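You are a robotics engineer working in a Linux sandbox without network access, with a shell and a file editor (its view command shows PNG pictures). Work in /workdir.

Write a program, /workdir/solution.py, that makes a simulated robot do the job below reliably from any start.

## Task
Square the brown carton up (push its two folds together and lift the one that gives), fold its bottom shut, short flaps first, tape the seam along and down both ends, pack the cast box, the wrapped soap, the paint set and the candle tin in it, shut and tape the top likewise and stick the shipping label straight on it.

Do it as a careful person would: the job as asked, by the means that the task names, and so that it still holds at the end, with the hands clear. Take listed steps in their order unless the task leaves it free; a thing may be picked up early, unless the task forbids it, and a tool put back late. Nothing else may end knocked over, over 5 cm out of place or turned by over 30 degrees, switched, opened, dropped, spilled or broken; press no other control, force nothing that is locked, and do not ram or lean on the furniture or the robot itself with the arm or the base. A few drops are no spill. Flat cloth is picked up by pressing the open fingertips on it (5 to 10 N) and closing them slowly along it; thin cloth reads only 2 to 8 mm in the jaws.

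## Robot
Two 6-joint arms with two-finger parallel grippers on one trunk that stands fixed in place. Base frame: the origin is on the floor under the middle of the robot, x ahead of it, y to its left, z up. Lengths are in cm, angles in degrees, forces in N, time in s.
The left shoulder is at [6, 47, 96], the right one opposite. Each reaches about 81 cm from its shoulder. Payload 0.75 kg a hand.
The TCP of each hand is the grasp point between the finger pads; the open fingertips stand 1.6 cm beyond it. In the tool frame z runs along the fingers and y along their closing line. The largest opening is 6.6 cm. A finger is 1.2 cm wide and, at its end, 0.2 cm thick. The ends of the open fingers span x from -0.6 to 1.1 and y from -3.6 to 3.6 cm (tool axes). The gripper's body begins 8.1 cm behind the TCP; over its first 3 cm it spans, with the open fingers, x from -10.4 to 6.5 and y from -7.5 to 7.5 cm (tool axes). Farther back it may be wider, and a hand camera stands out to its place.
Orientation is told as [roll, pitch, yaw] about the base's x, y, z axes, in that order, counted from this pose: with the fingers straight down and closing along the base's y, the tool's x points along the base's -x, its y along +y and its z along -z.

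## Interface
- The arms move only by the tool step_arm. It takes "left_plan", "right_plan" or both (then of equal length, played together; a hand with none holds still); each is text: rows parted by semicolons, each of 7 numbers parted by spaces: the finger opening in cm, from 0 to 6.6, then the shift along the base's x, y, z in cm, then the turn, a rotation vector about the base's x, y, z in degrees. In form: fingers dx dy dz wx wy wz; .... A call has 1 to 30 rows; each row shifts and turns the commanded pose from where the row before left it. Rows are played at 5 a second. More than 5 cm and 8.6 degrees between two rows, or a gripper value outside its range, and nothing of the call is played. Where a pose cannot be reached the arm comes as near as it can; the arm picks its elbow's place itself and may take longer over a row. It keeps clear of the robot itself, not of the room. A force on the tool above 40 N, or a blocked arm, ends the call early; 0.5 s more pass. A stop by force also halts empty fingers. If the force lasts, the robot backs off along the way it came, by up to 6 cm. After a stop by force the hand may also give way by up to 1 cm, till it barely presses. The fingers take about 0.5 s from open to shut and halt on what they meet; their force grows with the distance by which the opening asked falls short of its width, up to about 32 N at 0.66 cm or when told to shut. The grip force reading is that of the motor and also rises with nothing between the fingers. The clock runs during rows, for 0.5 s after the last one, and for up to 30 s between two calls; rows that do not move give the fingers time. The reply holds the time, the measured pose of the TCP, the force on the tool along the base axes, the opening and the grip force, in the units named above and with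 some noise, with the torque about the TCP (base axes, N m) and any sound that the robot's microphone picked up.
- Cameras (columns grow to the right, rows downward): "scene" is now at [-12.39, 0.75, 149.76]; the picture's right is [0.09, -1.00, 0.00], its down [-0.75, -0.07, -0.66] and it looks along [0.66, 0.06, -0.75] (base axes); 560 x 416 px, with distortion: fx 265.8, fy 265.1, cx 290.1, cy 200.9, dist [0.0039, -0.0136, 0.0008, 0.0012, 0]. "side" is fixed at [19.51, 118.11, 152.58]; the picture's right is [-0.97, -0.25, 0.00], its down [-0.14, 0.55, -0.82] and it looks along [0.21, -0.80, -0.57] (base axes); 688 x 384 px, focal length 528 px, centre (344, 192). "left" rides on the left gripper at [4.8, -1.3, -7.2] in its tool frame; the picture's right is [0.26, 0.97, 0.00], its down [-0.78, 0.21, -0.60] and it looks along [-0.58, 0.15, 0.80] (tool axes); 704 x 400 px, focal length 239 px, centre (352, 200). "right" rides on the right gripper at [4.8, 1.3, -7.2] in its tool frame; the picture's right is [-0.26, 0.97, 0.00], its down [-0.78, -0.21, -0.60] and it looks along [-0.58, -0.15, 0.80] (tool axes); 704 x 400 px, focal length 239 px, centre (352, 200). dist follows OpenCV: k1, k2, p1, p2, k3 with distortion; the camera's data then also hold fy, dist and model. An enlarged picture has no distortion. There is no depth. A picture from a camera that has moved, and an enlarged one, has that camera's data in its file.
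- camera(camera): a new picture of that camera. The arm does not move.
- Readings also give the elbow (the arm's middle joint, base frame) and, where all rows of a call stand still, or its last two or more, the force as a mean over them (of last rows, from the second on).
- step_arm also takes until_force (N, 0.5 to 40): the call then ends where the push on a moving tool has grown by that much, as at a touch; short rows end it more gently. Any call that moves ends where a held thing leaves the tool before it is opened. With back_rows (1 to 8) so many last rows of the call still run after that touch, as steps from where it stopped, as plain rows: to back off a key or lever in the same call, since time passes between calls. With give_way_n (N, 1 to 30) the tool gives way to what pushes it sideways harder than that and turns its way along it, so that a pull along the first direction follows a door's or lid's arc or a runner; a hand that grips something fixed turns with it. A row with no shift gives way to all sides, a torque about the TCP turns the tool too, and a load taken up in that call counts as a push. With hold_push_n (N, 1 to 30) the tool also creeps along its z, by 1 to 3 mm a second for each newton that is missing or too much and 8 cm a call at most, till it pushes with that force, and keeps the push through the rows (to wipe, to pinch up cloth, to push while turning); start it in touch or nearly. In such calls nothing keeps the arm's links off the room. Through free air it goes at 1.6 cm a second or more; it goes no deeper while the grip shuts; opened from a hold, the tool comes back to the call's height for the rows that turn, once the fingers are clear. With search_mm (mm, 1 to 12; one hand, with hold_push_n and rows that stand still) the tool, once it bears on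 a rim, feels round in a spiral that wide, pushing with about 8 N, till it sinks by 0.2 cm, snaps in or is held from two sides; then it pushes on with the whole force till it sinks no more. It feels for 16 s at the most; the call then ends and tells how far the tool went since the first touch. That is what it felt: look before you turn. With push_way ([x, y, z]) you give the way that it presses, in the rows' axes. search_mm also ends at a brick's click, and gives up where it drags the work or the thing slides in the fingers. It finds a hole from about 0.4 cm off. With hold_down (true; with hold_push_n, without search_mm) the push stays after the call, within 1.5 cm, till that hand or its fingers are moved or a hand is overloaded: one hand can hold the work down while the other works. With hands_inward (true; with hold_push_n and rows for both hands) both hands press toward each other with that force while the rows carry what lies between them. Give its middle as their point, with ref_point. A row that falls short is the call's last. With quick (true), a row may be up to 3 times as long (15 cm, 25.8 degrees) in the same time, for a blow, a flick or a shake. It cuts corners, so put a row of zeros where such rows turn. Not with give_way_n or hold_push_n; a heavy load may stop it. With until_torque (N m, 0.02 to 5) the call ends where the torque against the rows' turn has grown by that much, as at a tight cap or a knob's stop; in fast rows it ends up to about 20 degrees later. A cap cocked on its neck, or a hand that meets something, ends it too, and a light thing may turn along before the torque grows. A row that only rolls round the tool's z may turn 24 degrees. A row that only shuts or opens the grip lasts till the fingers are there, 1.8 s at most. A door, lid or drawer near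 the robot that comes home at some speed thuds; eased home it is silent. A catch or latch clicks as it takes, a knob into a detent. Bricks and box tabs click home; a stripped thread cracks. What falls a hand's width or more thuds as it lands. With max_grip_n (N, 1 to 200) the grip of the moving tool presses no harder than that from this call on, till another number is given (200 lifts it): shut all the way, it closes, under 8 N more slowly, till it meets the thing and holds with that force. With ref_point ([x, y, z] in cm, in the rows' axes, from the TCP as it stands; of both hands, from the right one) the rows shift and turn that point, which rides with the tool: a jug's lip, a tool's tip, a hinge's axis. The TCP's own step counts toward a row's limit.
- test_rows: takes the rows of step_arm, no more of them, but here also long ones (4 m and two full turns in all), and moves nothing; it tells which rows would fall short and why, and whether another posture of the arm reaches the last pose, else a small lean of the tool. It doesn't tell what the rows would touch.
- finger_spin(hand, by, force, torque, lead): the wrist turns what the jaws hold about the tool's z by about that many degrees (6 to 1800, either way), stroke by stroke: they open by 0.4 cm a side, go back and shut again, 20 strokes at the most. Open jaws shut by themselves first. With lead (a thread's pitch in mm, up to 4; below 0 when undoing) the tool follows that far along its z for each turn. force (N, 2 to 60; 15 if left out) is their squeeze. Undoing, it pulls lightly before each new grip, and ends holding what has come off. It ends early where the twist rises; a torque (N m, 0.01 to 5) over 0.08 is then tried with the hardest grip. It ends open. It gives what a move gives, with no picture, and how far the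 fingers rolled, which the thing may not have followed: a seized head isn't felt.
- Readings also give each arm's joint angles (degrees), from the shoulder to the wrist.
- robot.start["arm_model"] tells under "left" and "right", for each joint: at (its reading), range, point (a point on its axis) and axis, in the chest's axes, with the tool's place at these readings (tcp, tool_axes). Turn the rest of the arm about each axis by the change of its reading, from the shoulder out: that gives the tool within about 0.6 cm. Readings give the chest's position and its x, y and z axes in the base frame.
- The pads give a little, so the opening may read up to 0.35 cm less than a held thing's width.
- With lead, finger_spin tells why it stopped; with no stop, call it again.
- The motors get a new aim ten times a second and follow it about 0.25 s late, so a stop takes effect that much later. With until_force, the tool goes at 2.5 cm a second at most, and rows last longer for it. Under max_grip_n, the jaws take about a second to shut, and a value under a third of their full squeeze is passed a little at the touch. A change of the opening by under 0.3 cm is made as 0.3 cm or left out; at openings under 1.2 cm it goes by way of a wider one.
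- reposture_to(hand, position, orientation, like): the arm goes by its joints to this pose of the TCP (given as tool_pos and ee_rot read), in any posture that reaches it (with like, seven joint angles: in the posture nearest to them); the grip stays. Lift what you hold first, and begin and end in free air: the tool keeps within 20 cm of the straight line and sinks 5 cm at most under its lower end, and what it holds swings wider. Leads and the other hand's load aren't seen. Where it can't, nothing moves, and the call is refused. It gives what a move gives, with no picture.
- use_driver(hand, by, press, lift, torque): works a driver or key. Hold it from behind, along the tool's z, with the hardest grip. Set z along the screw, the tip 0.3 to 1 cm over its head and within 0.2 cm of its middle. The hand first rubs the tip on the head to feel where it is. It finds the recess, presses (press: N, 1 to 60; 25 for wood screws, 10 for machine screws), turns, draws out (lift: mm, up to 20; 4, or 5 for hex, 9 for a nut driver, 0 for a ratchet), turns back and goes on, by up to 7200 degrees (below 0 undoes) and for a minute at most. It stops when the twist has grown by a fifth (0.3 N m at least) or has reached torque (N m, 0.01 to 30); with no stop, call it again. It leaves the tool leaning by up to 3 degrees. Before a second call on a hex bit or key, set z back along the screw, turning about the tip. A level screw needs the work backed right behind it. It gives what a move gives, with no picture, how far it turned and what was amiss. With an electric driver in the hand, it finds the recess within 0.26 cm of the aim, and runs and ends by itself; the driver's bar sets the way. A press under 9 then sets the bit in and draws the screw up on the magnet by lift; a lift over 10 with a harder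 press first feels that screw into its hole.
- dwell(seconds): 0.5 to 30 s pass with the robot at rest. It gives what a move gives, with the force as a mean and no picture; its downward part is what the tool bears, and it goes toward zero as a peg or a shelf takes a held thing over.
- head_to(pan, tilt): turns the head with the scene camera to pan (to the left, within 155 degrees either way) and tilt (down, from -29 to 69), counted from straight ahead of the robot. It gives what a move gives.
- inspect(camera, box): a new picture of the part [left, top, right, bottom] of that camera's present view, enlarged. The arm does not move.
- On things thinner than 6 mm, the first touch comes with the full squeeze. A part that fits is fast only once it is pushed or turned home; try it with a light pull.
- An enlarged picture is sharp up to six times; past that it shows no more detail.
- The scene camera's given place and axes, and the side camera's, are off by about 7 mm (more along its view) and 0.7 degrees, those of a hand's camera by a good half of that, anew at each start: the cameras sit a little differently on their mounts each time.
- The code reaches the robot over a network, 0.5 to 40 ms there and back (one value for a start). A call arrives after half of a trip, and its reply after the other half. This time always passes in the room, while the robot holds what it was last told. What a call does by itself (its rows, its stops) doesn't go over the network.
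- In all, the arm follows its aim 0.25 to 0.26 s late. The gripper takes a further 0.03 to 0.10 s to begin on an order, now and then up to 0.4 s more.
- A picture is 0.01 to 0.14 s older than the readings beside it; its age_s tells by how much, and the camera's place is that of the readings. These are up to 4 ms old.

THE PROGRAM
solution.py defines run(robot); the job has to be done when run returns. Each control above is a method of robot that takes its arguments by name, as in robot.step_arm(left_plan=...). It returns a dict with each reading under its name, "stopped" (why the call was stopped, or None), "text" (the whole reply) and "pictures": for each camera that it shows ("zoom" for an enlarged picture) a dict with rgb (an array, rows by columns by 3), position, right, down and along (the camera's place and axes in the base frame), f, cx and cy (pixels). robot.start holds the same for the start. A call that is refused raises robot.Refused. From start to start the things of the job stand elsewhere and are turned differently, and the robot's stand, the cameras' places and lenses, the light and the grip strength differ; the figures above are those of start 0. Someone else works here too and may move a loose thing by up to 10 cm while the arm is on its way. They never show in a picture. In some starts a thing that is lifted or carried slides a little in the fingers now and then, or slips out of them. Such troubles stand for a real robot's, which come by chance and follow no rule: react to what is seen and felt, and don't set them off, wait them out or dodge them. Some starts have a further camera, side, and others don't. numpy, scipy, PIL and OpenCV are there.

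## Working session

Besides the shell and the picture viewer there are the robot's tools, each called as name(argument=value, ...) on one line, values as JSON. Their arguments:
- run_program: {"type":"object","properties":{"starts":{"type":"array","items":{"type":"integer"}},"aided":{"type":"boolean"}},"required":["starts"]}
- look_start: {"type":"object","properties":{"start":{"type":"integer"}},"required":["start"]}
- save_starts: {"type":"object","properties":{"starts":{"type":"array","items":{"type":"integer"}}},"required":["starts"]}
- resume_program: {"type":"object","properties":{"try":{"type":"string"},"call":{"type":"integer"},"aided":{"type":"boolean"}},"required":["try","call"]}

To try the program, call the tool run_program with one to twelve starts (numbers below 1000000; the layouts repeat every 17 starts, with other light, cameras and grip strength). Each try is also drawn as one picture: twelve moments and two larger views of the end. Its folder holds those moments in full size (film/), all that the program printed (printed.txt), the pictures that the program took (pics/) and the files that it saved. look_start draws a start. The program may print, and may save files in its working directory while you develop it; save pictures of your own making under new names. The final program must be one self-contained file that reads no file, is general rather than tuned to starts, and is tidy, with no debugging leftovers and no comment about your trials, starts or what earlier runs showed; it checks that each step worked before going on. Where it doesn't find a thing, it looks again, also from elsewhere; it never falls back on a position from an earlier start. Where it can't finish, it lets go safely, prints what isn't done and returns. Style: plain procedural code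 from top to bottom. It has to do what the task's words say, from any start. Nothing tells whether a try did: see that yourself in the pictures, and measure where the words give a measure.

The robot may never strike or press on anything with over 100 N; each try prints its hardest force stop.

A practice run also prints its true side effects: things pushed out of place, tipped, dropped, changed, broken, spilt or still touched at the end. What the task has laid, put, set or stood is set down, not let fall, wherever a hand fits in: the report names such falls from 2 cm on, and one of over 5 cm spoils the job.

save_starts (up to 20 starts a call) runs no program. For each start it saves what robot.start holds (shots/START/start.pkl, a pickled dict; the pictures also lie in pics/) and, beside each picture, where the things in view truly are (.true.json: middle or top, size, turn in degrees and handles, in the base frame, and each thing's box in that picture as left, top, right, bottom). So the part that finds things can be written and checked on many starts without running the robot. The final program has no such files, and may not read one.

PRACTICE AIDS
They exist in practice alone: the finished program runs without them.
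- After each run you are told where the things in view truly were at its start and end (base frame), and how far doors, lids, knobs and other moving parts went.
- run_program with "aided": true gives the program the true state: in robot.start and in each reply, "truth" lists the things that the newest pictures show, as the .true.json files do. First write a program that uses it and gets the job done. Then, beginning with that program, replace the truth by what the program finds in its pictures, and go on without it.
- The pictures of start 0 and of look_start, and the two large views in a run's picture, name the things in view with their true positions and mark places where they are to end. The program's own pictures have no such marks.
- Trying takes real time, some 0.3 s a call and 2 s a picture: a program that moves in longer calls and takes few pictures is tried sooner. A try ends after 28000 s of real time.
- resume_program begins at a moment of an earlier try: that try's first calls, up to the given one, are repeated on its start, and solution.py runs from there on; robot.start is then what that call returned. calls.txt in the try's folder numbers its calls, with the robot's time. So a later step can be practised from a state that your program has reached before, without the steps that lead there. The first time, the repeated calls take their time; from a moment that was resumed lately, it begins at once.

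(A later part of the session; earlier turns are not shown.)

View /workdir/v/a.png

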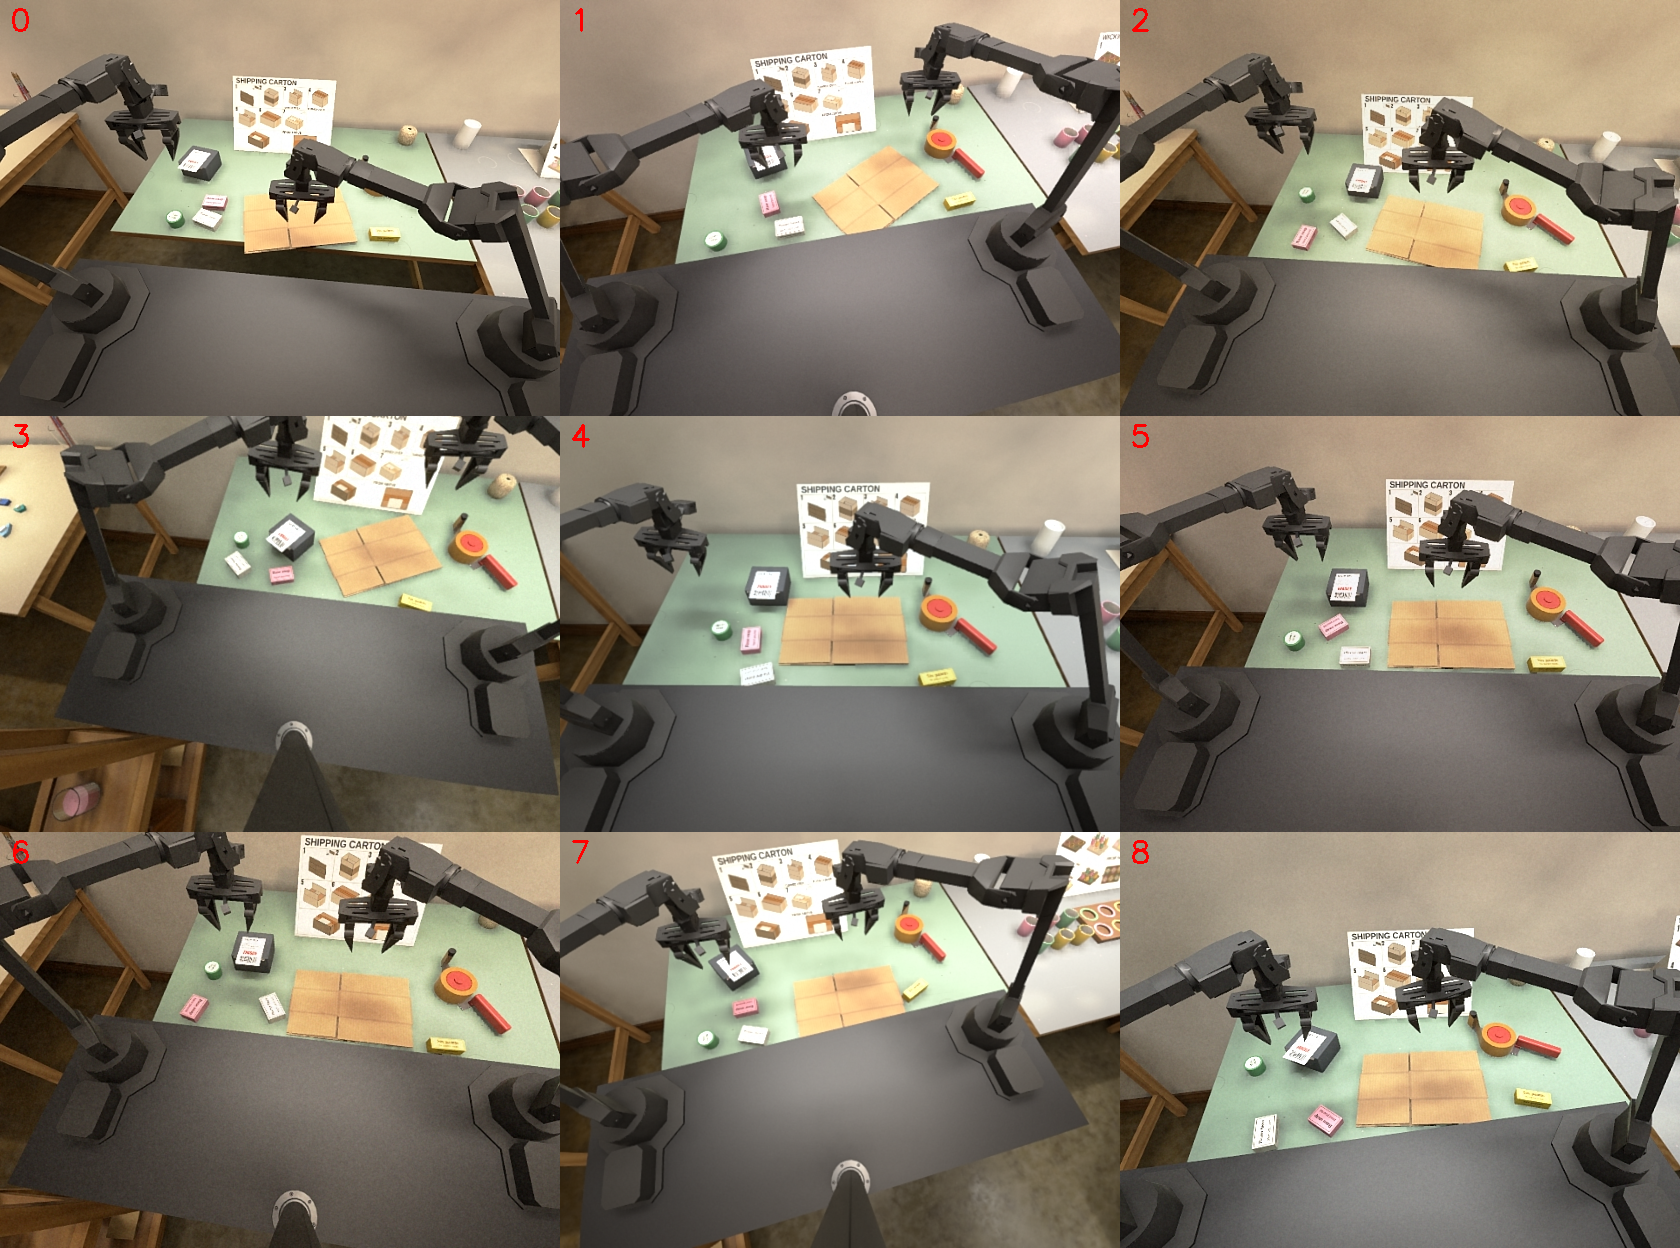

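View /workdir/v/b.png

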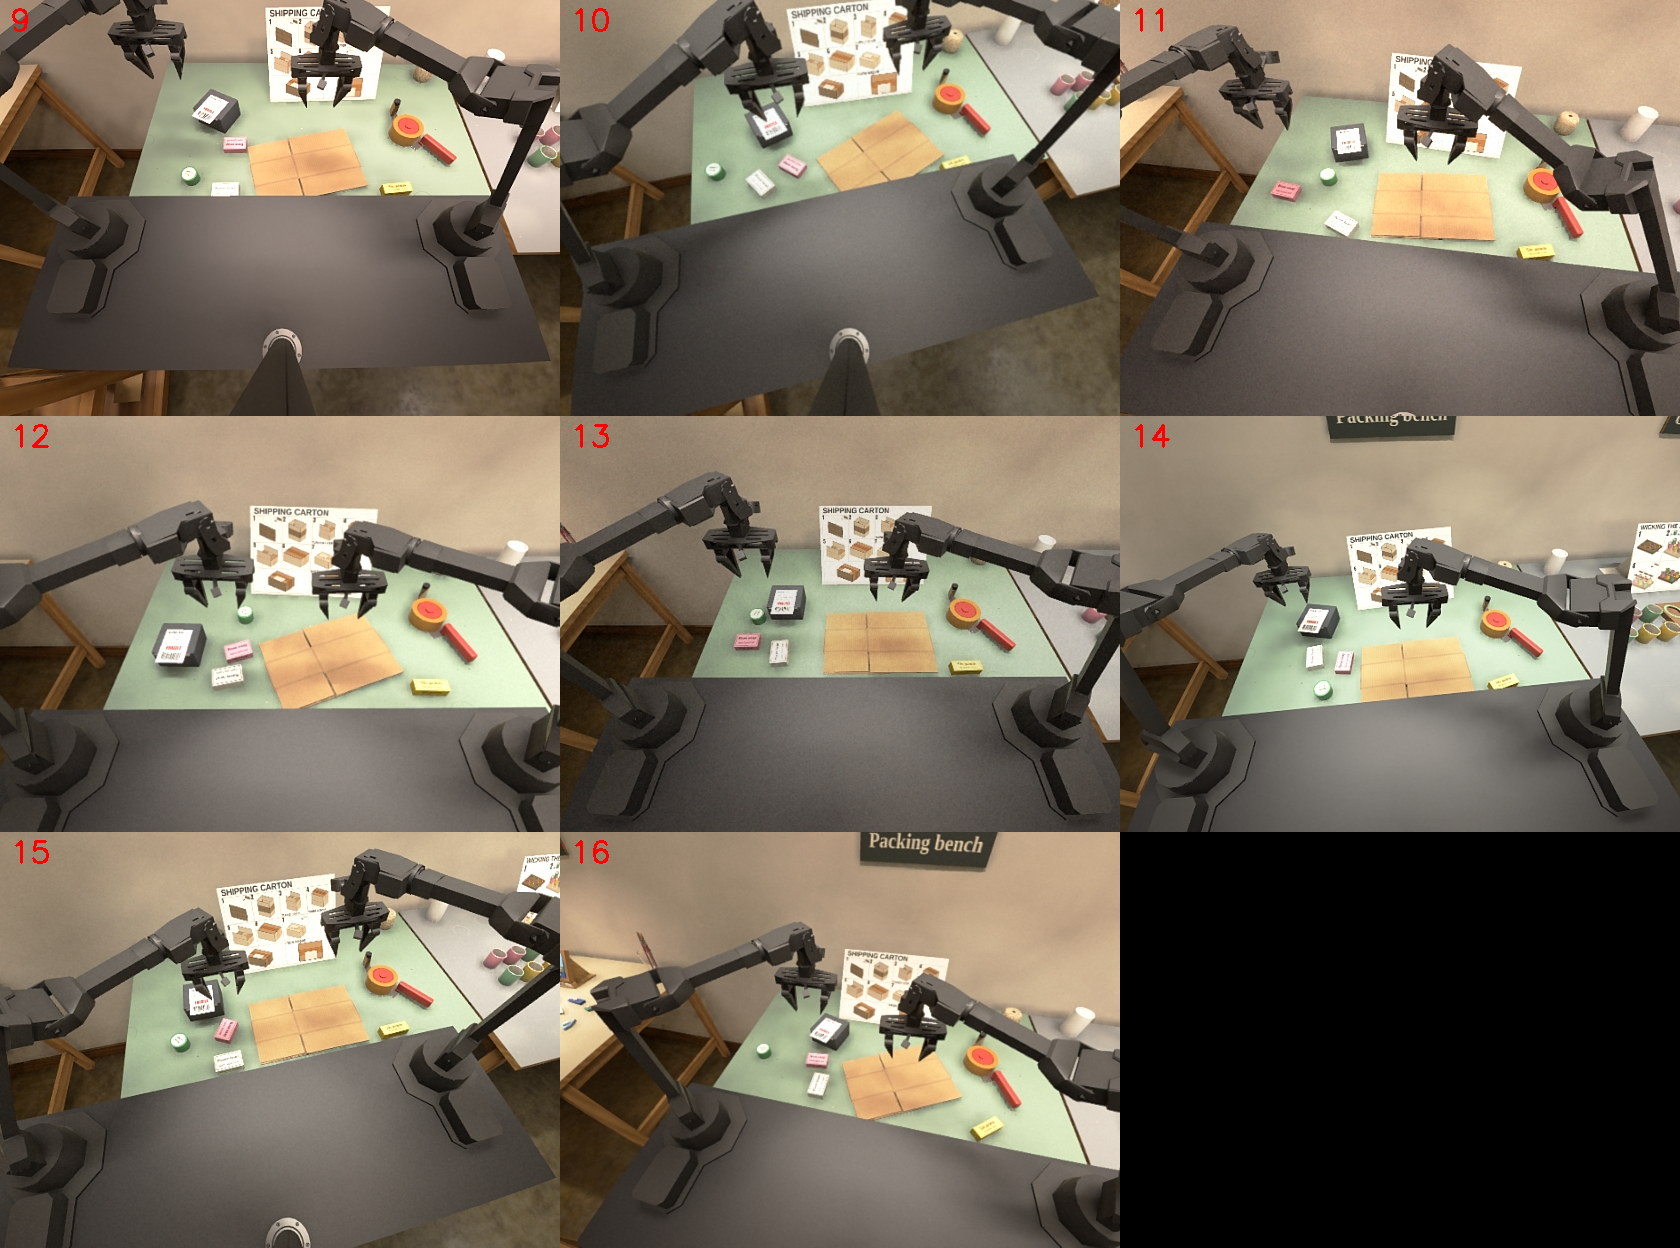

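```bash
cd /workdir; cat > solution.py <<'E'
import numpy as np, pickle, json
def run(robot):
    print(robot.start['truth'] if 'truth' in robot.start else None)
    print([m for m in dir(robot) if not m.startswith('_')])
    r=robot.step_arm(left_plan=";".join(["6.6 -1 3 1 0 0 0"]*8), right_plan=";".join(["6.6 -1 -4.5 1 0 0 0"]*8))
    print(r['text']); print(r.keys(), r.get('pictures',{}).keys())
    r=robot.inspect(camera="scene", box=[255,55,405,165])
    print(r['text'])
    r=robot.inspect(camera="scene", box=[260,60,340,115])
    r=robot.inspect(camera="scene", box=[325,60,405,115])
    r=robot.inspect(camera="scene", box=[260,105,340,160])
    r=robot.inspect(camera="scene", box=[325,105,405,160])
    r=robot.inspect(camera="scene", box=[395,150,495,240])
    r=robot.inspect(camera="scene", box=[190,140,270,200])
    r=robot.inspect(camera="scene", box=[255,170,405,270])
    r=robot.camera(camera="side")
    r=robot.camera(camera="right")
    r=robot.camera(camera="left")
    r=robot.camera(camera="scene")
    print(r['truth'])
E
```

```text
(no output)
```

run_program(starts=[5], aided=true)

```text
start 5: the program ran to its end; ended at 2 s after 13 calls; force stops 0; side effects: none; picture: runs/002_start5/film.png
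truly, at the start (base frame, cm): cast box middle [25.5, 17.5, 75.5], turned -88.0 degrees; brown carton inside top [31.3, -2.5, 81.8], turned -90.0 degrees; wrapped soap middle [36.0, 25.9, 75.3], turned 129.0 degrees; paint set middle [24.5, -37.0, 75.6], turned -88.0 degrees; candle tin middle [30.4, 36.7, 75.8], turned 179.0 degrees; shipping label middle [47.5, 23.0, 81.5], turned -90.0 degrees; label feeder middle [50.1, 23.0, 77.7], turned -90.0 degrees; brown carton left wall middle [35.5, 1.0, 74.8], turned to 2.0 degrees (shut 90.0, open 0.0); brown carton back wall middle [35.5, -17.5, 75.1], turned to 178.0 degrees (shut 90.0, open 0.0); brown carton front bottom flap middle [26.9, -2.5, 74.2], turned to 0.0 degrees (shut 90.0, open 0.0); brown carton left bottom flap middle [27.3, 1.0, 74.8], turned to 0.0 degrees (shut 90.0, open 0.0); brown carton back bottom flap middle [26.9, -17.5, 75.1], turned to 0.0 degrees (shut 90.0, open 0.0); brown carton front top flap middle [44.1, -2.5, 74.2], turned to 0.0 degrees (shut 90.0, open 0.0); brown carton left top flap middle [43.7, 1.0, 74.8], turned to 0.0 degrees (shut 90.0, open 0.0); brown carton back top flap middle [44.1, -17.5, 75.1], turned to 0.0 degrees (shut 90.0, open 0.0); brown carton right wall middle [35.5, -21.0, 74.4], turned to 2.0 degrees (shut 90.0, open 0.0)
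truly, at the end (base frame, cm): brown carton middle [35.5, -2.5, 74.2], turned -90.0 degrees; cast box middle [25.5, 17.5, 75.5], turned -88.0 degrees; brown carton inside top [31.3, -2.5, 81.8], turned -90.0 degrees; wrapped soap middle [36.0, 25.9, 75.3], turned 129.0 degrees; paint set middle [24.5, -37.0, 75.6], turned -88.0 degrees; candle tin middle [30.4, 36.7, 75.8], turned 179.0 degrees; shipping label middle [47.5, 23.0, 81.5], turned -90.0 degrees; red tape gun middle [42.9, -44.4, 76.9], turned 32.0 degrees; brown carton right bottom flap middle [27.3, -21.0, 74.4], turned to -0.0 degrees (shut 90.0, open 0.0); brown carton right wall middle [35.5, -21.0, 74.4], turned to 2.0 degrees (shut 90.0, open 0.0); brown carton back bottom flap middle [26.9, -17.5, 75.1], turned to 0.0 degrees (shut 90.0, open 0.0); brown carton back wall middle [35.5, -17.5, 75.1], turned to 178.0 degrees (shut 90.0, open 0.0); brown carton right top flap middle [43.7, -21.0, 74.4], turned to -0.0 degrees (shut 90.0, open 0.0); label feeder middle [50.1, 23.0, 77.7], turned -90.0 degrees; brown carton back top flap middle [44.1, -17.5, 75.1], turned to 0.0 degrees (shut 90.0, open 0.0)
truly, parts that move: brown carton left wall turns from 90 (shut) to 0 (open) degrees: 2 at the start, 2 to 2 on the way, 2 at the end; brown carton back wall turns from 90 (shut) to 0 (open) degrees: 178 at the start, 178 to 178 on the way, 178 at the end; brown carton front bottom flap turns from 90 (shut) to 0 (open) degrees: 0 at the start, 0 to 0 on the way, 0 at the end; brown carton left bottom flap turns from 90 (shut) to 0 (open) degrees: 0 at the start, 0 to 0 on the way, 0 at the end; brown carton back bottom flap turns from 90 (shut) to 0 (open) degrees: 0 at the start, 0 to 0 on the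 way, 0 at the end; brown carton front top flap turns from 90 (shut) to 0 (open) degrees: 0 at the start, 0 to 0 on the way, 0 at the end; brown carton left top flap turns from 90 (shut) to 0 (open) degrees: 0 at the start, 0 to 0 on the way, 0 at the end; brown carton back top flap turns from 90 (shut) to 0 (open) degrees: 0 at the start, 0 to 0 on the way, 0 at the end
t_keys([])
3.73 times; it has an f, cx and cy of its own
[{'name': 'brown carton', 'centre': [35.5, -2.5, 74.2], 'size': [22.0, 9.6, 0.4], 'yaw': -90.0, 'tilt': 0, 'foot_top_z': [74.0, 74.3]}, {'name': 'cast box', 'centre': [25.5, 17.5, 75.5], 'size': [8.4, 5.4, 3.0], 'yaw': -88.0, 'tilt': 0, 'foot_top_z': [74.0, 77.0]}, {'name': 'brown carton inside', 'top': [31.3, -2.5, 81.8], 'size': [20.8, 13.8], 'yaw': -90.0}, {'name': 'wrapped soap', 'centre': [36.0, 25.9, 75.3], 'size': [7.8, 5.2, 2.6], 'yaw': 129.0, 'tilt': 0, 'foot_top_z': [74.0, 76.6]}, {'name': 'paint set', 'centre': [24.5, -37.0, 75.6], 'size': [9.2, 3.4, 3.2], 'yaw': -88.0, 'tilt': 0, 'foot_top_z': [74.0, 77.2]}, {'name': 'candle tin', 'centre': [30.4, 36.7, 75.8], 'size': [5.4, 5.4, 3.7], 'yaw': 179.0, 'tilt': 0, 'foot_top_z': [74.0, 77.7]}, {'name': 'shipping label', 'centre': [47.5, 23.0, 81.5], 'size': [7.6, 11.4, 0.0], 'yaw': -90.0, 'tilt': 0, 'foot_top_z': [81.4, 81.6]}, {'name': 'red tape gun', 'centre': [42.9, -44.4, 76.9], 'size': [30.7, 12.5, 5.8], 'yaw': 32.0, 'tilt': 0, 'foot_top_z': [74.0, 79.8], 'handles': [[35.9, -50.8, 76.9]]}, {'name': 'brown carton right bottom flap', 'centre': [27.3, -21.0, 74.4], 'handles': [[24.3, -18.6, 74.4]], 'moves': 'turns', 'axis': [0.0, 1.0, -0.03], 'pivot': [31.1, -21.0, 74.4], 'now': -0.0, 'shut_open': [90.0, 0.0]}, {'name': 'brown carton right wall', 'centre': [35.5, -21.0, 74.4], 'moves': 'turns',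 'axis': [-1.0, 0.0, 0.0], 'pivot': [35.5, -13.5, 74.3], 'now': 2.0, 'shut_open': [90.0, 0.0]}, {'name': 'brown carton back bottom flap', 'centre': [26.9, -17.5, 75.1], 'handles': [[23.9, -21.1, 75.1]], 'moves': 'turns', 'axis': [0.0, -1.0, 0.0], 'pivot': [30.7, -17.5, 75.1], 'now': 0.0, 'shut_open': [90.0, 0.0]}, {'name': 'brown carton back wall', 'centre': [35.5, -17.5, 75.1], 'moves': 'turns', 'axis': [-1.0, 0.0, 0.0], 'pivot': [35.5, -28.5, 74.9], 'now': 178.0, 'shut_open': [90.0, 0.0]}, {'name': 'brown carton right top flap', 'centre': [43.7, -21.0, 74.4], 'handles': [[46.7, -21.0, 74.4]], 'moves': 'turns', 'axis': [0.0, -1.0, 0.03], 'pivot': [39.9, -21.0, 74.4], 'now': -0.0, 'shut_open': [90.0, 0.0]}, {'name': 'label feeder', 'centre': [50.1, 23.0, 77.7], 'size': [12.0, 11.8, 7.5], 'yaw': -90.0, 'tilt': 0, 'foot_top_z': [74.0, 81.5]}, {'name': 'brown carton back top flap', 'centre': [44.1, -17.5, 75.1], 'handles': [[47.1, -17.5, 75.1]], 'moves': 'turns', 'axis': [0.0, 1.0, 0.0], 'pivot': [40.3, -17.5, 75.1], 'now': 0.0, 'shut_open': [90.0, 0.0]}]
```

```bash
cd /workdir; ls -R runs/002_start5; cat runs/002_start5/calls.txt; cut -c1-600 runs/002_start5/printed.txt
```

```text
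runs/002_start5:
calls.txt
film
film.png
pics
printed.txt
solution.py

runs/002_start5/film:
00_0s.png
01_0s.png
02_0s.png
03_2s.png
04_2s.png
05_2s.png
06_2s.png
07_2s.png
08_2s.png
09_2s.png
10_2s.png
11_2s.png

runs/002_start5/pics:
000_left.json
000_left.png
000_right.json
000_right.png
000_scene.json
000_scene.png
000_side.json
000_side.png
002_zoom.json
002_zoom.png
003_zoom.json
003_zoom.png
004_zoom.json
004_zoom.png
005_zoom.json
005_zoom.png
006_zoom.json
006_zoom.png
007_zoom.json
007_zoom.png
008_zoom.json
008_zoom.png
009_zoom.json
009_zoom.png
010_side.json
010_side.png
011_right.json
011_right.png
012_left.json
012_left.png
013_scene.json
013_scene.png
1 2.2 s step_arm
2 2.2 s inspect
3 2.2 s inspect
4 2.2 s inspect
5 2.3 s inspect
6 2.3 s inspect
7 2.3 s inspect
8 2.4 s inspect
9 2.4 s inspect
10 2.4 s camera
11 2.4 s camera
12 2.5 s camera
13 2.5 s camera
[{'name': 'cast box', 'centre': [25.5, 17.5, 75.5], 'size': [8.4, 5.4, 3.0], 'yaw': -88.0, 'tilt': 0, 'foot_top_z': [74.0, 77.0]}, {'name': 'brown carton inside', 'top': [31.3, -2.5, 81.8], 'size': [20.8, 13.8], 'yaw': -90.0}, {'name': 'wrapped soap', 'centre': [36.0, 25.9, 75.3], 'size': [7.8, 5.2, 2.6], 'yaw': 129.0, 'tilt': 0, 'foot_top_z': [74.0, 76.6]}, {'name': 'paint set', 'centre': [24.5, -37.0, 75.6], 'size': [9.2, 3.4, 3.2], 'yaw': -88.0, 'tilt': 0, 'foot_top_z': [74.0, 77.2]}, {'name': 'candle tin', 'centre': [30.4, 36.7, 75.8], 'size': [5.4, 5.4, 3.7], 'yaw': 179.0, 'tilt': 0, 'foo
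['Refused', 'start']
clock: 2.2
left_tool_pos: [34.27, 52.31, 106.99]
left_ee_rot: [-0.5, 1.7, -0.1]
left_force: [0.0, 0.1, -4.6]
left_torque: [0.03, -0.2, 0.03]
left_width: 6.61
left_gripper_force: 0.0
left_joint angles: [-10.8, -12.4, 0.0, 101.6, 0.2, 92.5, -11.0]
left_elbow: [5.4, 46.9, 126.61]
right_tool_pos: [26.92, -43.32, 107.42]
right_ee_rot: [0.0, 0.2, 0.2]
right_force: [4.6, 1.1, 2.5]
right_torque: [0.01, -0.16, -0.01]
right_width: 6.61
right_gripper_force: 0.0
right_joint angles: [9.9, -27.6, 0.0, 113.7, 0.1, 94.1, 9.6]
right_elbow: [-2.5, -48.5, 125.29]
left joints allow a turn about the tool's z of: [160.0, -180.0]
right joints allow a turn about the tool's z of: [160.0, -180.0]
chest position: [0.0, -0.01, 95.99]
chest axes: [[1.0, 0.0, 0.0], [0.0, 1.0, 0.0], [0.0, 0.0, 1.0]]
head pan, tilt: [1.6, 54.2]
dict_keys(['stopped', 'text', 'clock', 'left_tool_pos', 'left_ee_rot', 'left_force', 'left_torque', 'left_width', 'left_gripper_force', 'left_joint angles', 'left_elbow', 'right_tool_pos', 'right_ee_rot', 'right_force', 'right_torque', 'right_width', 'right_gripper_force', 'right_joint angles', 'right_elbow', "left joints allow a turn about the tool's z of", "right joints allow a turn about the tool's z of", 'chest position', 'chest axes', 'head pan, tilt', 'truth', 'pictures']) dict_keys([])
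3.73 times; it has an f, cx and cy of its own
[{'name': 'brown carton', 'centre': [35.5, -2.5, 74.2], 'size': [22.0, 9.6, 0.4], 'yaw': -90.0, 'tilt': 0, 'foot_top_z': [74.0, 74.3]}, {'name': 'cast box', 'centre': [25.5, 17.5, 75.5], 'size': [8.4, 5.4, 3.0], 'yaw': -88.0, 'tilt': 0, 'foot_top_z': [74.0, 77.0]}, {'name': 'brown carton inside', 'top': [31.3, -2.5, 81.8], 'size': [20.8, 13.8], 'yaw': -90.0}, {'name': 'wrapped soap', 'centre': [36.0, 25.9, 75.3], 'size': [7.8, 5.2, 2.6], 'yaw': 129.0, 'tilt': 0, 'foot_top_z': [74.0, 76.6]}, {'name': 'paint set', 'centre': [24.5, -37.0, 75.6], 'size': [9.2, 3.4, 3.2], 'yaw': -88.0, 'tilt': 0, '
```

View /workdir/runs/002_start5/film.png

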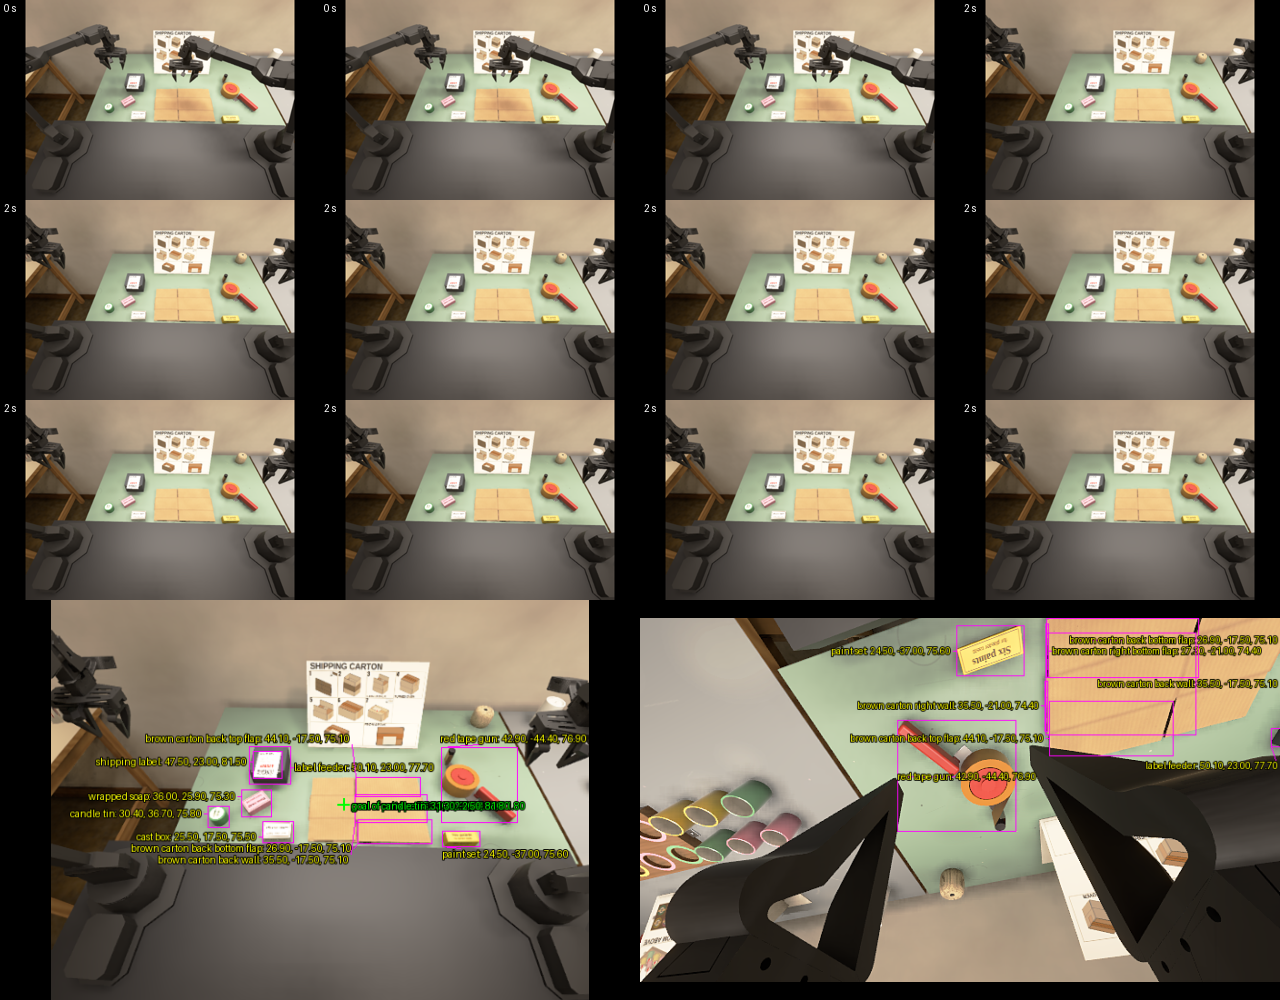

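```bash
cd /workdir; cat > mont.py <<'E'
import sys, cv2, numpy as np, glob, os
def mont(files,out,cols=3,w=None):
    ims=[cv2.imread(f) for f in files]
    if w: ims=[cv2.resize(i,(w,int(i.shape[0]*w/i.shape[1])),interpolation=cv2.INTER_AREA) for i in ims]
    H=max(i.shape[0] for i in ims); W=max(i.shape[1] for i in ims)
    rows=(len(ims)+cols-1)//cols
    M=np.zeros((rows*H,cols*W,3),np.uint8)
    for k,(i,f) in enumerate(zip(ims,files)):
        r,c=divmod(k,cols); M[r*H:r*H+i.shape[0],c*W:c*W+i.shape[1]]=i
        cv2.putText(M,os.path.basename(f)[:-4],(c*W+4,r*H+14),0,0.45,(0,255,255),1,cv2.LINE_AA)
    cv2.imwrite(out,M)
if __name__=='__main__':
    mont(sys.argv[4:],sys.argv[1],int(sys.argv[2]),int(sys.argv[3]) or None)
E
P=runs/002_start5/pics; python3 mont.py v/a.png 2 0 $P/00[3-6]_zoom.png;  python3 mont.py v/b.png 2 0 $P/00[7-9]_zoom.png $P/010_side.png
```

```text
(no output)
```

View /workdir/v/a.png

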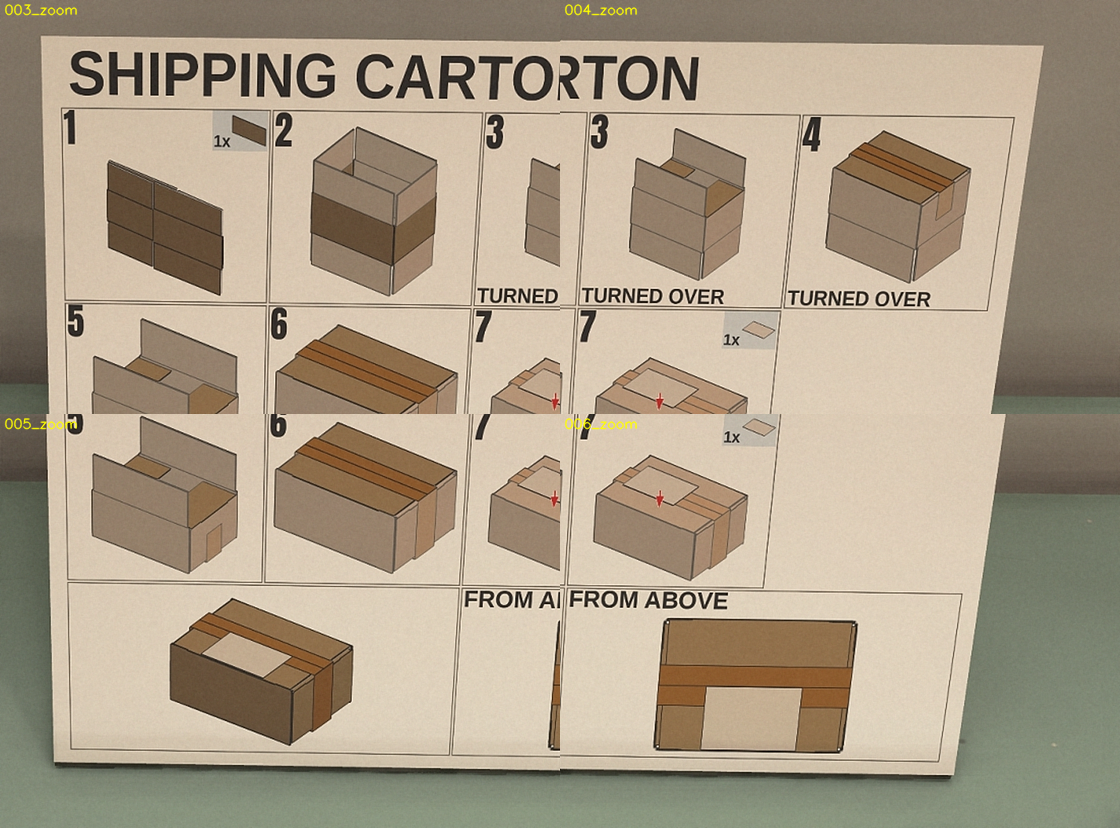

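View /workdir/v/b.png

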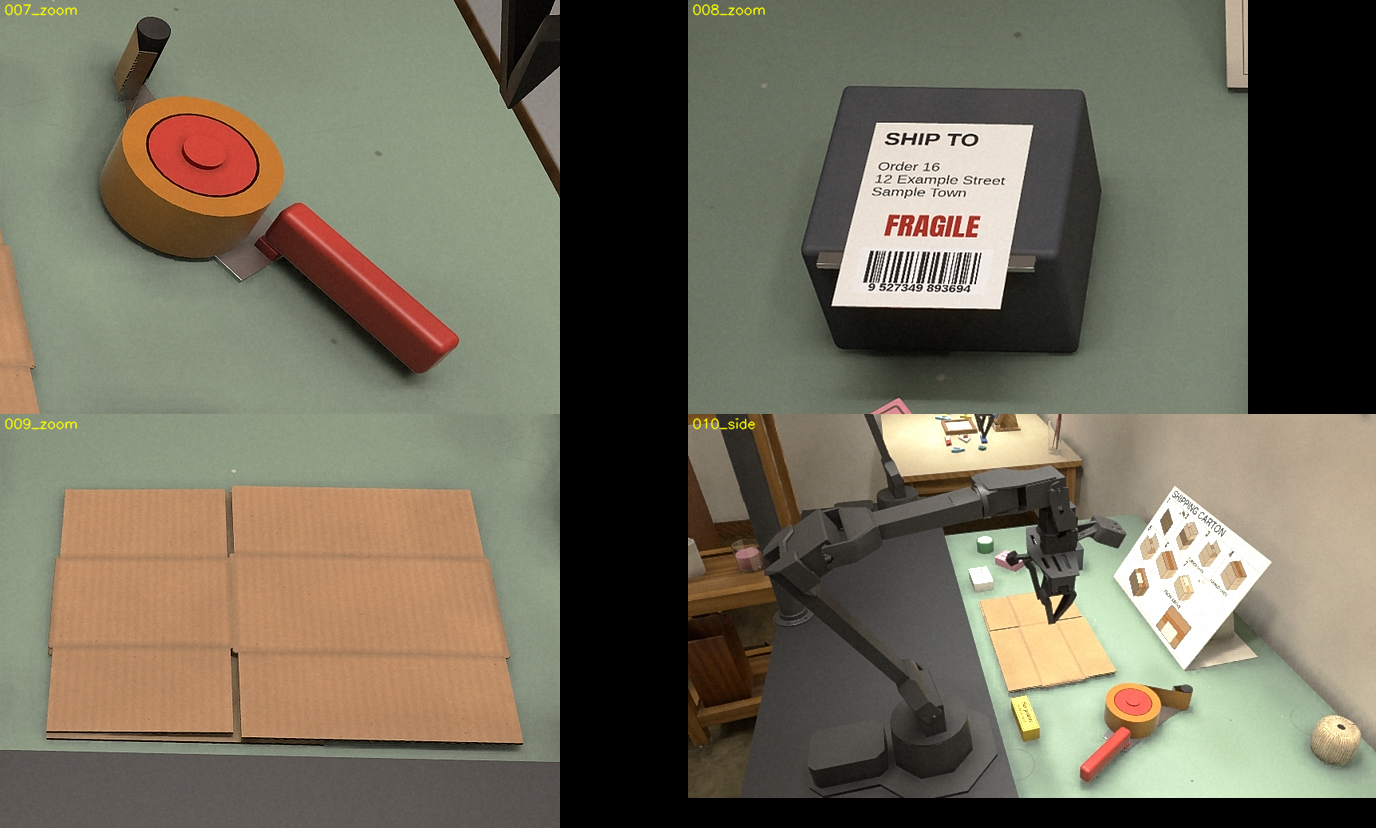

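```bash
cd /workdir; cat > solution.py <<'E'
import numpy as np, pickle, json, os, time
def run(robot):
    print(os.getcwd(), os.listdir('.'), os.path.exists('/workdir/mont.py'))
    def st(tag,r): print(tag,r['clock'],r['right_tool_pos'],r['right_ee_rot'],r['right_force'],r['right_joint angles'],r['stopped'])
    st('s',robot.start)
    t=time.time()
    r=robot.step_arm(left_plan=";".join(["6.6 -1 3 1 0 0 0"]*8), right_plan=";".join(["6.6 1 -4 0 0 0 0"]*8)); st('a',r)
    for i in range(3):
        r=robot.step_arm(right_plan="6.6 0 0 0 0 0 0"); st('z',r)
    for i in range(10):
        r=robot.step_arm(right_plan="6.6 0 0 -0.2 0 0 0"); st('d',r)
    for i in range(10):
        r=robot.step_arm(right_plan="6.6 0 0 0.2 0 0 0"); st('u',r)
    for i in range(6):
        r=robot.step_arm(right_plan="6.6 0 0.2 0 0 0 0"); st('y',r)
    print(time.time()-t); t=time.time()
    r=robot.step_arm(right_plan=";".join(["6.6 0 0 0 0 0 0"]*30)); st('z',r)
    print(time.time()-t); t=time.time()
    r=robot.step_arm(right_plan=";".join(["6.6 1 0 -2 0 0 0"]*5)); st('z',r)
    r=robot.camera(camera="right")
    print(time.time()-t); t=time.time()
    r=robot.test_rows(right_plan="6.6 0 0 -10 0 0 0;6.6 60 0 0 0 0 0"); print(r)
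    r=robot.test_rows(right_plan="6.6 -30 30 0 0 0 0;6.6 0 0 -5 0 0 0"); print(r['text'])
    r=robot.inspect(camera="scene", box=[410,155,450,190])
    r=robot.inspect(camera="side", box=[470,255,520,305])
    r=robot.inspect(camera="side", box=[380,250,520,380])
    r=robot.inspect(camera="right", box=[250,60,500,300])
    print(time.time()-t); t=time.time()
E
```

```text
(no output)
```

run_program(starts=[5])

```text
start 5: the program ran to its end; ended at 31 s after 39 calls; force stops 0; side effects: none; picture: runs/003_start5/film.png
truly, at the start (base frame, cm): cast box middle [25.5, 17.5, 75.5], turned -88.0 degrees; brown carton inside top [31.3, -2.5, 81.8], turned -90.0 degrees; wrapped soap middle [36.0, 25.9, 75.3], turned 129.0 degrees; paint set middle [24.5, -37.0, 75.6], turned -88.0 degrees; candle tin middle [30.4, 36.7, 75.8], turned 179.0 degrees; shipping label middle [47.5, 23.0, 81.5], turned -90.0 degrees; label feeder middle [50.1, 23.0, 77.7], turned -90.0 degrees; brown carton left wall middle [35.5, 1.0, 74.8], turned to 2.0 degrees (shut 90.0, open 0.0); brown carton back wall middle [35.5, -17.5, 75.1], turned to 178.0 degrees (shut 90.0, open 0.0); brown carton front bottom flap middle [26.9, -2.5, 74.2], turned to 0.0 degrees (shut 90.0, open 0.0); brown carton left bottom flap middle [27.3, 1.0, 74.8], turned to 0.0 degrees (shut 90.0, open 0.0); brown carton back bottom flap middle [26.9, -17.5, 75.1], turned to 0.0 degrees (shut 90.0, open 0.0); brown carton front top flap middle [44.1, -2.5, 74.2], turned to 0.0 degrees (shut 90.0, open 0.0); brown carton left top flap middle [43.7, 1.0, 74.8], turned to 0.0 degrees (shut 90.0, open 0.0); brown carton back top flap middle [44.1, -17.5, 75.1], turned to 0.0 degrees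 (shut 90.0, open 0.0); brown carton right wall middle [35.5, -21.0, 74.4], turned to 2.0 degrees (shut 90.0, open 0.0)
truly, at the end (base frame, cm): cast box middle [25.5, 17.5, 75.5], turned -88.0 degrees; brown carton inside top [31.3, -2.5, 81.8], turned -90.0 degrees; wrapped soap middle [36.0, 25.9, 75.3], turned 129.0 degrees; paint set middle [24.5, -37.0, 75.6], turned -88.0 degrees; candle tin middle [30.4, 36.7, 75.8], turned 179.0 degrees; shipping label middle [47.5, 23.0, 81.5], turned -90.0 degrees; red tape gun middle [42.9, -44.4, 76.9], turned 32.0 degrees; brown carton right top flap middle [43.7, -21.0, 74.4], turned to -0.0 degrees (shut 90.0, open 0.0); brown carton back top flap middle [44.1, -17.5, 75.1], turned to 0.0 degrees (shut 90.0, open 0.0); brown carton right wall middle [35.5, -21.0, 74.4], turned to 2.0 degrees (shut 90.0, open 0.0); brown carton back wall middle [35.5, -17.5, 75.1], turned to 178.0 degrees (shut 90.0, open 0.0); brown carton right bottom flap middle [27.3, -21.0, 74.4], turned to -0.0 degrees (shut 90.0, open 0.0); brown carton back bottom flap middle [26.9, -17.5, 75.1], turned to 0.0 degrees (shut 90.0, open 0.0); leaflet middle [72.9, -10.0, 87.3], turned -90.0 degrees; brown carton front top flap middle [44.1, -2.5, 74.2], turned to 0.0 degrees (shut 90.0, open 0.0); ball of twine middle [79.0, -59.0, 77.5], turned -90.0 degrees
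truly, parts that move: brown carton left wall turns from 90 (shut) to 0 (open) degrees: 2 at the start, 2 to 2 on the way, 2 at the end; brown carton back wall turns from 90 (shut) to 0 (open) degrees: 178 at the start, 178 to 178 on the way, 178 at the end; brown carton front bottom flap turns from 90 (shut) to 0 (open) degrees: 0 at the start, 0 to 0 on the way, 0 at the end; brown carton left bottom flap turns from 90 (shut) to 0 (open) degrees: 0 at the start, 0 to 0 on the way, 0 at the end; brown carton back bottom flap turns from 90 (shut) to 0 (open) degrees: 0 at the start, 0 to 0 on the way, 0 at the end; brown carton front top flap turns from 90 (shut) to 0 (open) degrees: 0 at the start, 0 to 0 on the way, 0 at the end; brown carton left top flap turns from 90 (shut) to 0 (open) degrees: 0 at the start, 0 to 0 on the way, 0 at the end; brown carton back top flap turns from 90 (shut) to 0 (open) degrees: 0 at the start, 0 to 0 on the way, 0 at the end
42.52, -39.69, 97.52] [0.0, 0.7, 0.1] [0.8, 0.5, -1.6] [11.3, 5.0, 0.0, 100.2, 0.1, 75.5, 11.1] None
u 13.8 [42.36, -39.72, 97.52] [-0.1, 1.1, 0.1] [-1.0, -0.1, -2.3] [11.3, 5.0, 0.0, 100.2, 0.1, 75.9, 11.1] None
u 14.5 [42.27, -39.73, 97.56] [-0.2, 1.4, 0.0] [-2.5, -0.2, -3.6] [11.3, 5.0, 0.0, 100.2, 0.1, 76.3, 11.1] None
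u 15.2 [42.29, -39.73, 97.74] [-0.2, 1.5, 0.1] [-2.2, -0.1, -3.0] [11.3, 5.0, 0.0, 99.8, 0.1, 76.7, 11.1] None
u 15.9 [42.29, -39.73, 97.8] [-0.2, 1.5, 0.1] [-1.5, -0.1, -3.5] [11.3, 5.0, 0.0, 99.7, 0.1, 76.9, 11.1] None
u 16.7 [42.28, -39.73, 97.93] [-0.2, 1.6, 0.0] [-1.2, 0.2, -3.1] [11.3, 5.0, 0.0, 99.5, 0.1, 77.2, 11.1] None
u 17.4 [42.29, -39.73, 98.02] [-0.2, 1.6, 0.0] [-1.4, -0.6, -3.5] [11.3, 4.9, 0.0, 99.3, 0.1, 77.5, 11.1] None
u 18.1 [42.28, -39.72, 98.18] [-0.2, 1.8, 0.0] [-1.0, 0.3, -3.3] [11.3, 4.9, 0.0, 99.0, 0.1, 77.9, 11.1] None
u 18.9 [42.3, -39.75, 98.39] [-0.2, 1.8, 0.0] [-0.4, -0.5, -3.6] [11.3, 4.9, 0.0, 98.6, 0.1, 78.3, 11.1] None
y 19.6 [42.35, -39.61, 98.48] [-0.2, 1.7, 0.1] [-1.0, -1.2, -3.6] [11.4, 4.9, 0.0, 98.5, 0.1, 78.4, 11.3] None
y 20.3 [42.41, -39.49, 98.61] [-0.2, 1.5, 0.1] [-2.1, -0.3, -3.5] [11.6, 4.9, 0.0, 98.2, 0.1, 78.4, 11.4] None
y 21.0 [42.35, -39.19, 98.63] [-0.2, 1.5, 0.1] [-0.3, -0.6, -2.6] [12.0, 4.9, 0.0, 98.2, 0.1, 78.4, 11.9] None
y 21.8 [42.33, -38.99, 98.66] [-0.2, 1.4, 0.0] [-1.4, 0.2, -2.8] [12.4, 4.9, 0.0, 98.2, 0.1, 78.4, 12.3] None
y 22.5 [42.3, -38.77, 98.69] [-0.2, 1.4, 0.0] [-2.0, -0.6, -3.8] [12.7, 4.9, 0.0, 98.1, 0.1, 78.5, 12.6] None
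y 23.2 [42.26, -38.68, 98.74] [-0.2, 1.4, 0.0] [-1.6, -0.1, -3.0] [12.9, 4.8, 0.0, 98.1, 0.1, 78.5, 12.8] None
23.156460762023926
z 29.7 [42.36, -38.61, 98.91] [-0.1, 1.1, 0.1] [-0.6, -0.1, -2.0] [13.0, 4.8, 0.0, 97.8, 0.1, 78.6, 12.8] None
3.875274181365967
z 31.2 [46.79, -38.27, 89.64] [0.0, 0.7, 0.1] [-5.8, -0.4, -0.2] [12.0, 18.1, 0.0, 97.7, 0.1, 65.0, 11.8] None
2.5596470832824707
{'stopped': None, 'text': 'right hand would fall short: row 2 (row 2: joint 2 at its end (1 is at the shoulder); short by 41.7 cm and 0.0 degrees; no clear posture reaches the last pose from here)', 'right hand would fall short': 'row 2 (row 2: joint 2 at its end (1 is at the shoulder); short by 41.7 cm and 0.0 degrees; no clear posture reaches the last pose from here)', 'pictures': {}}
right hand would fall short: row 2 (row 2: the arm would meet the robot's body; short by 0.5 cm and 0.0 degrees; no clear posture reaches the last pose from here)
2.571068286895752
```

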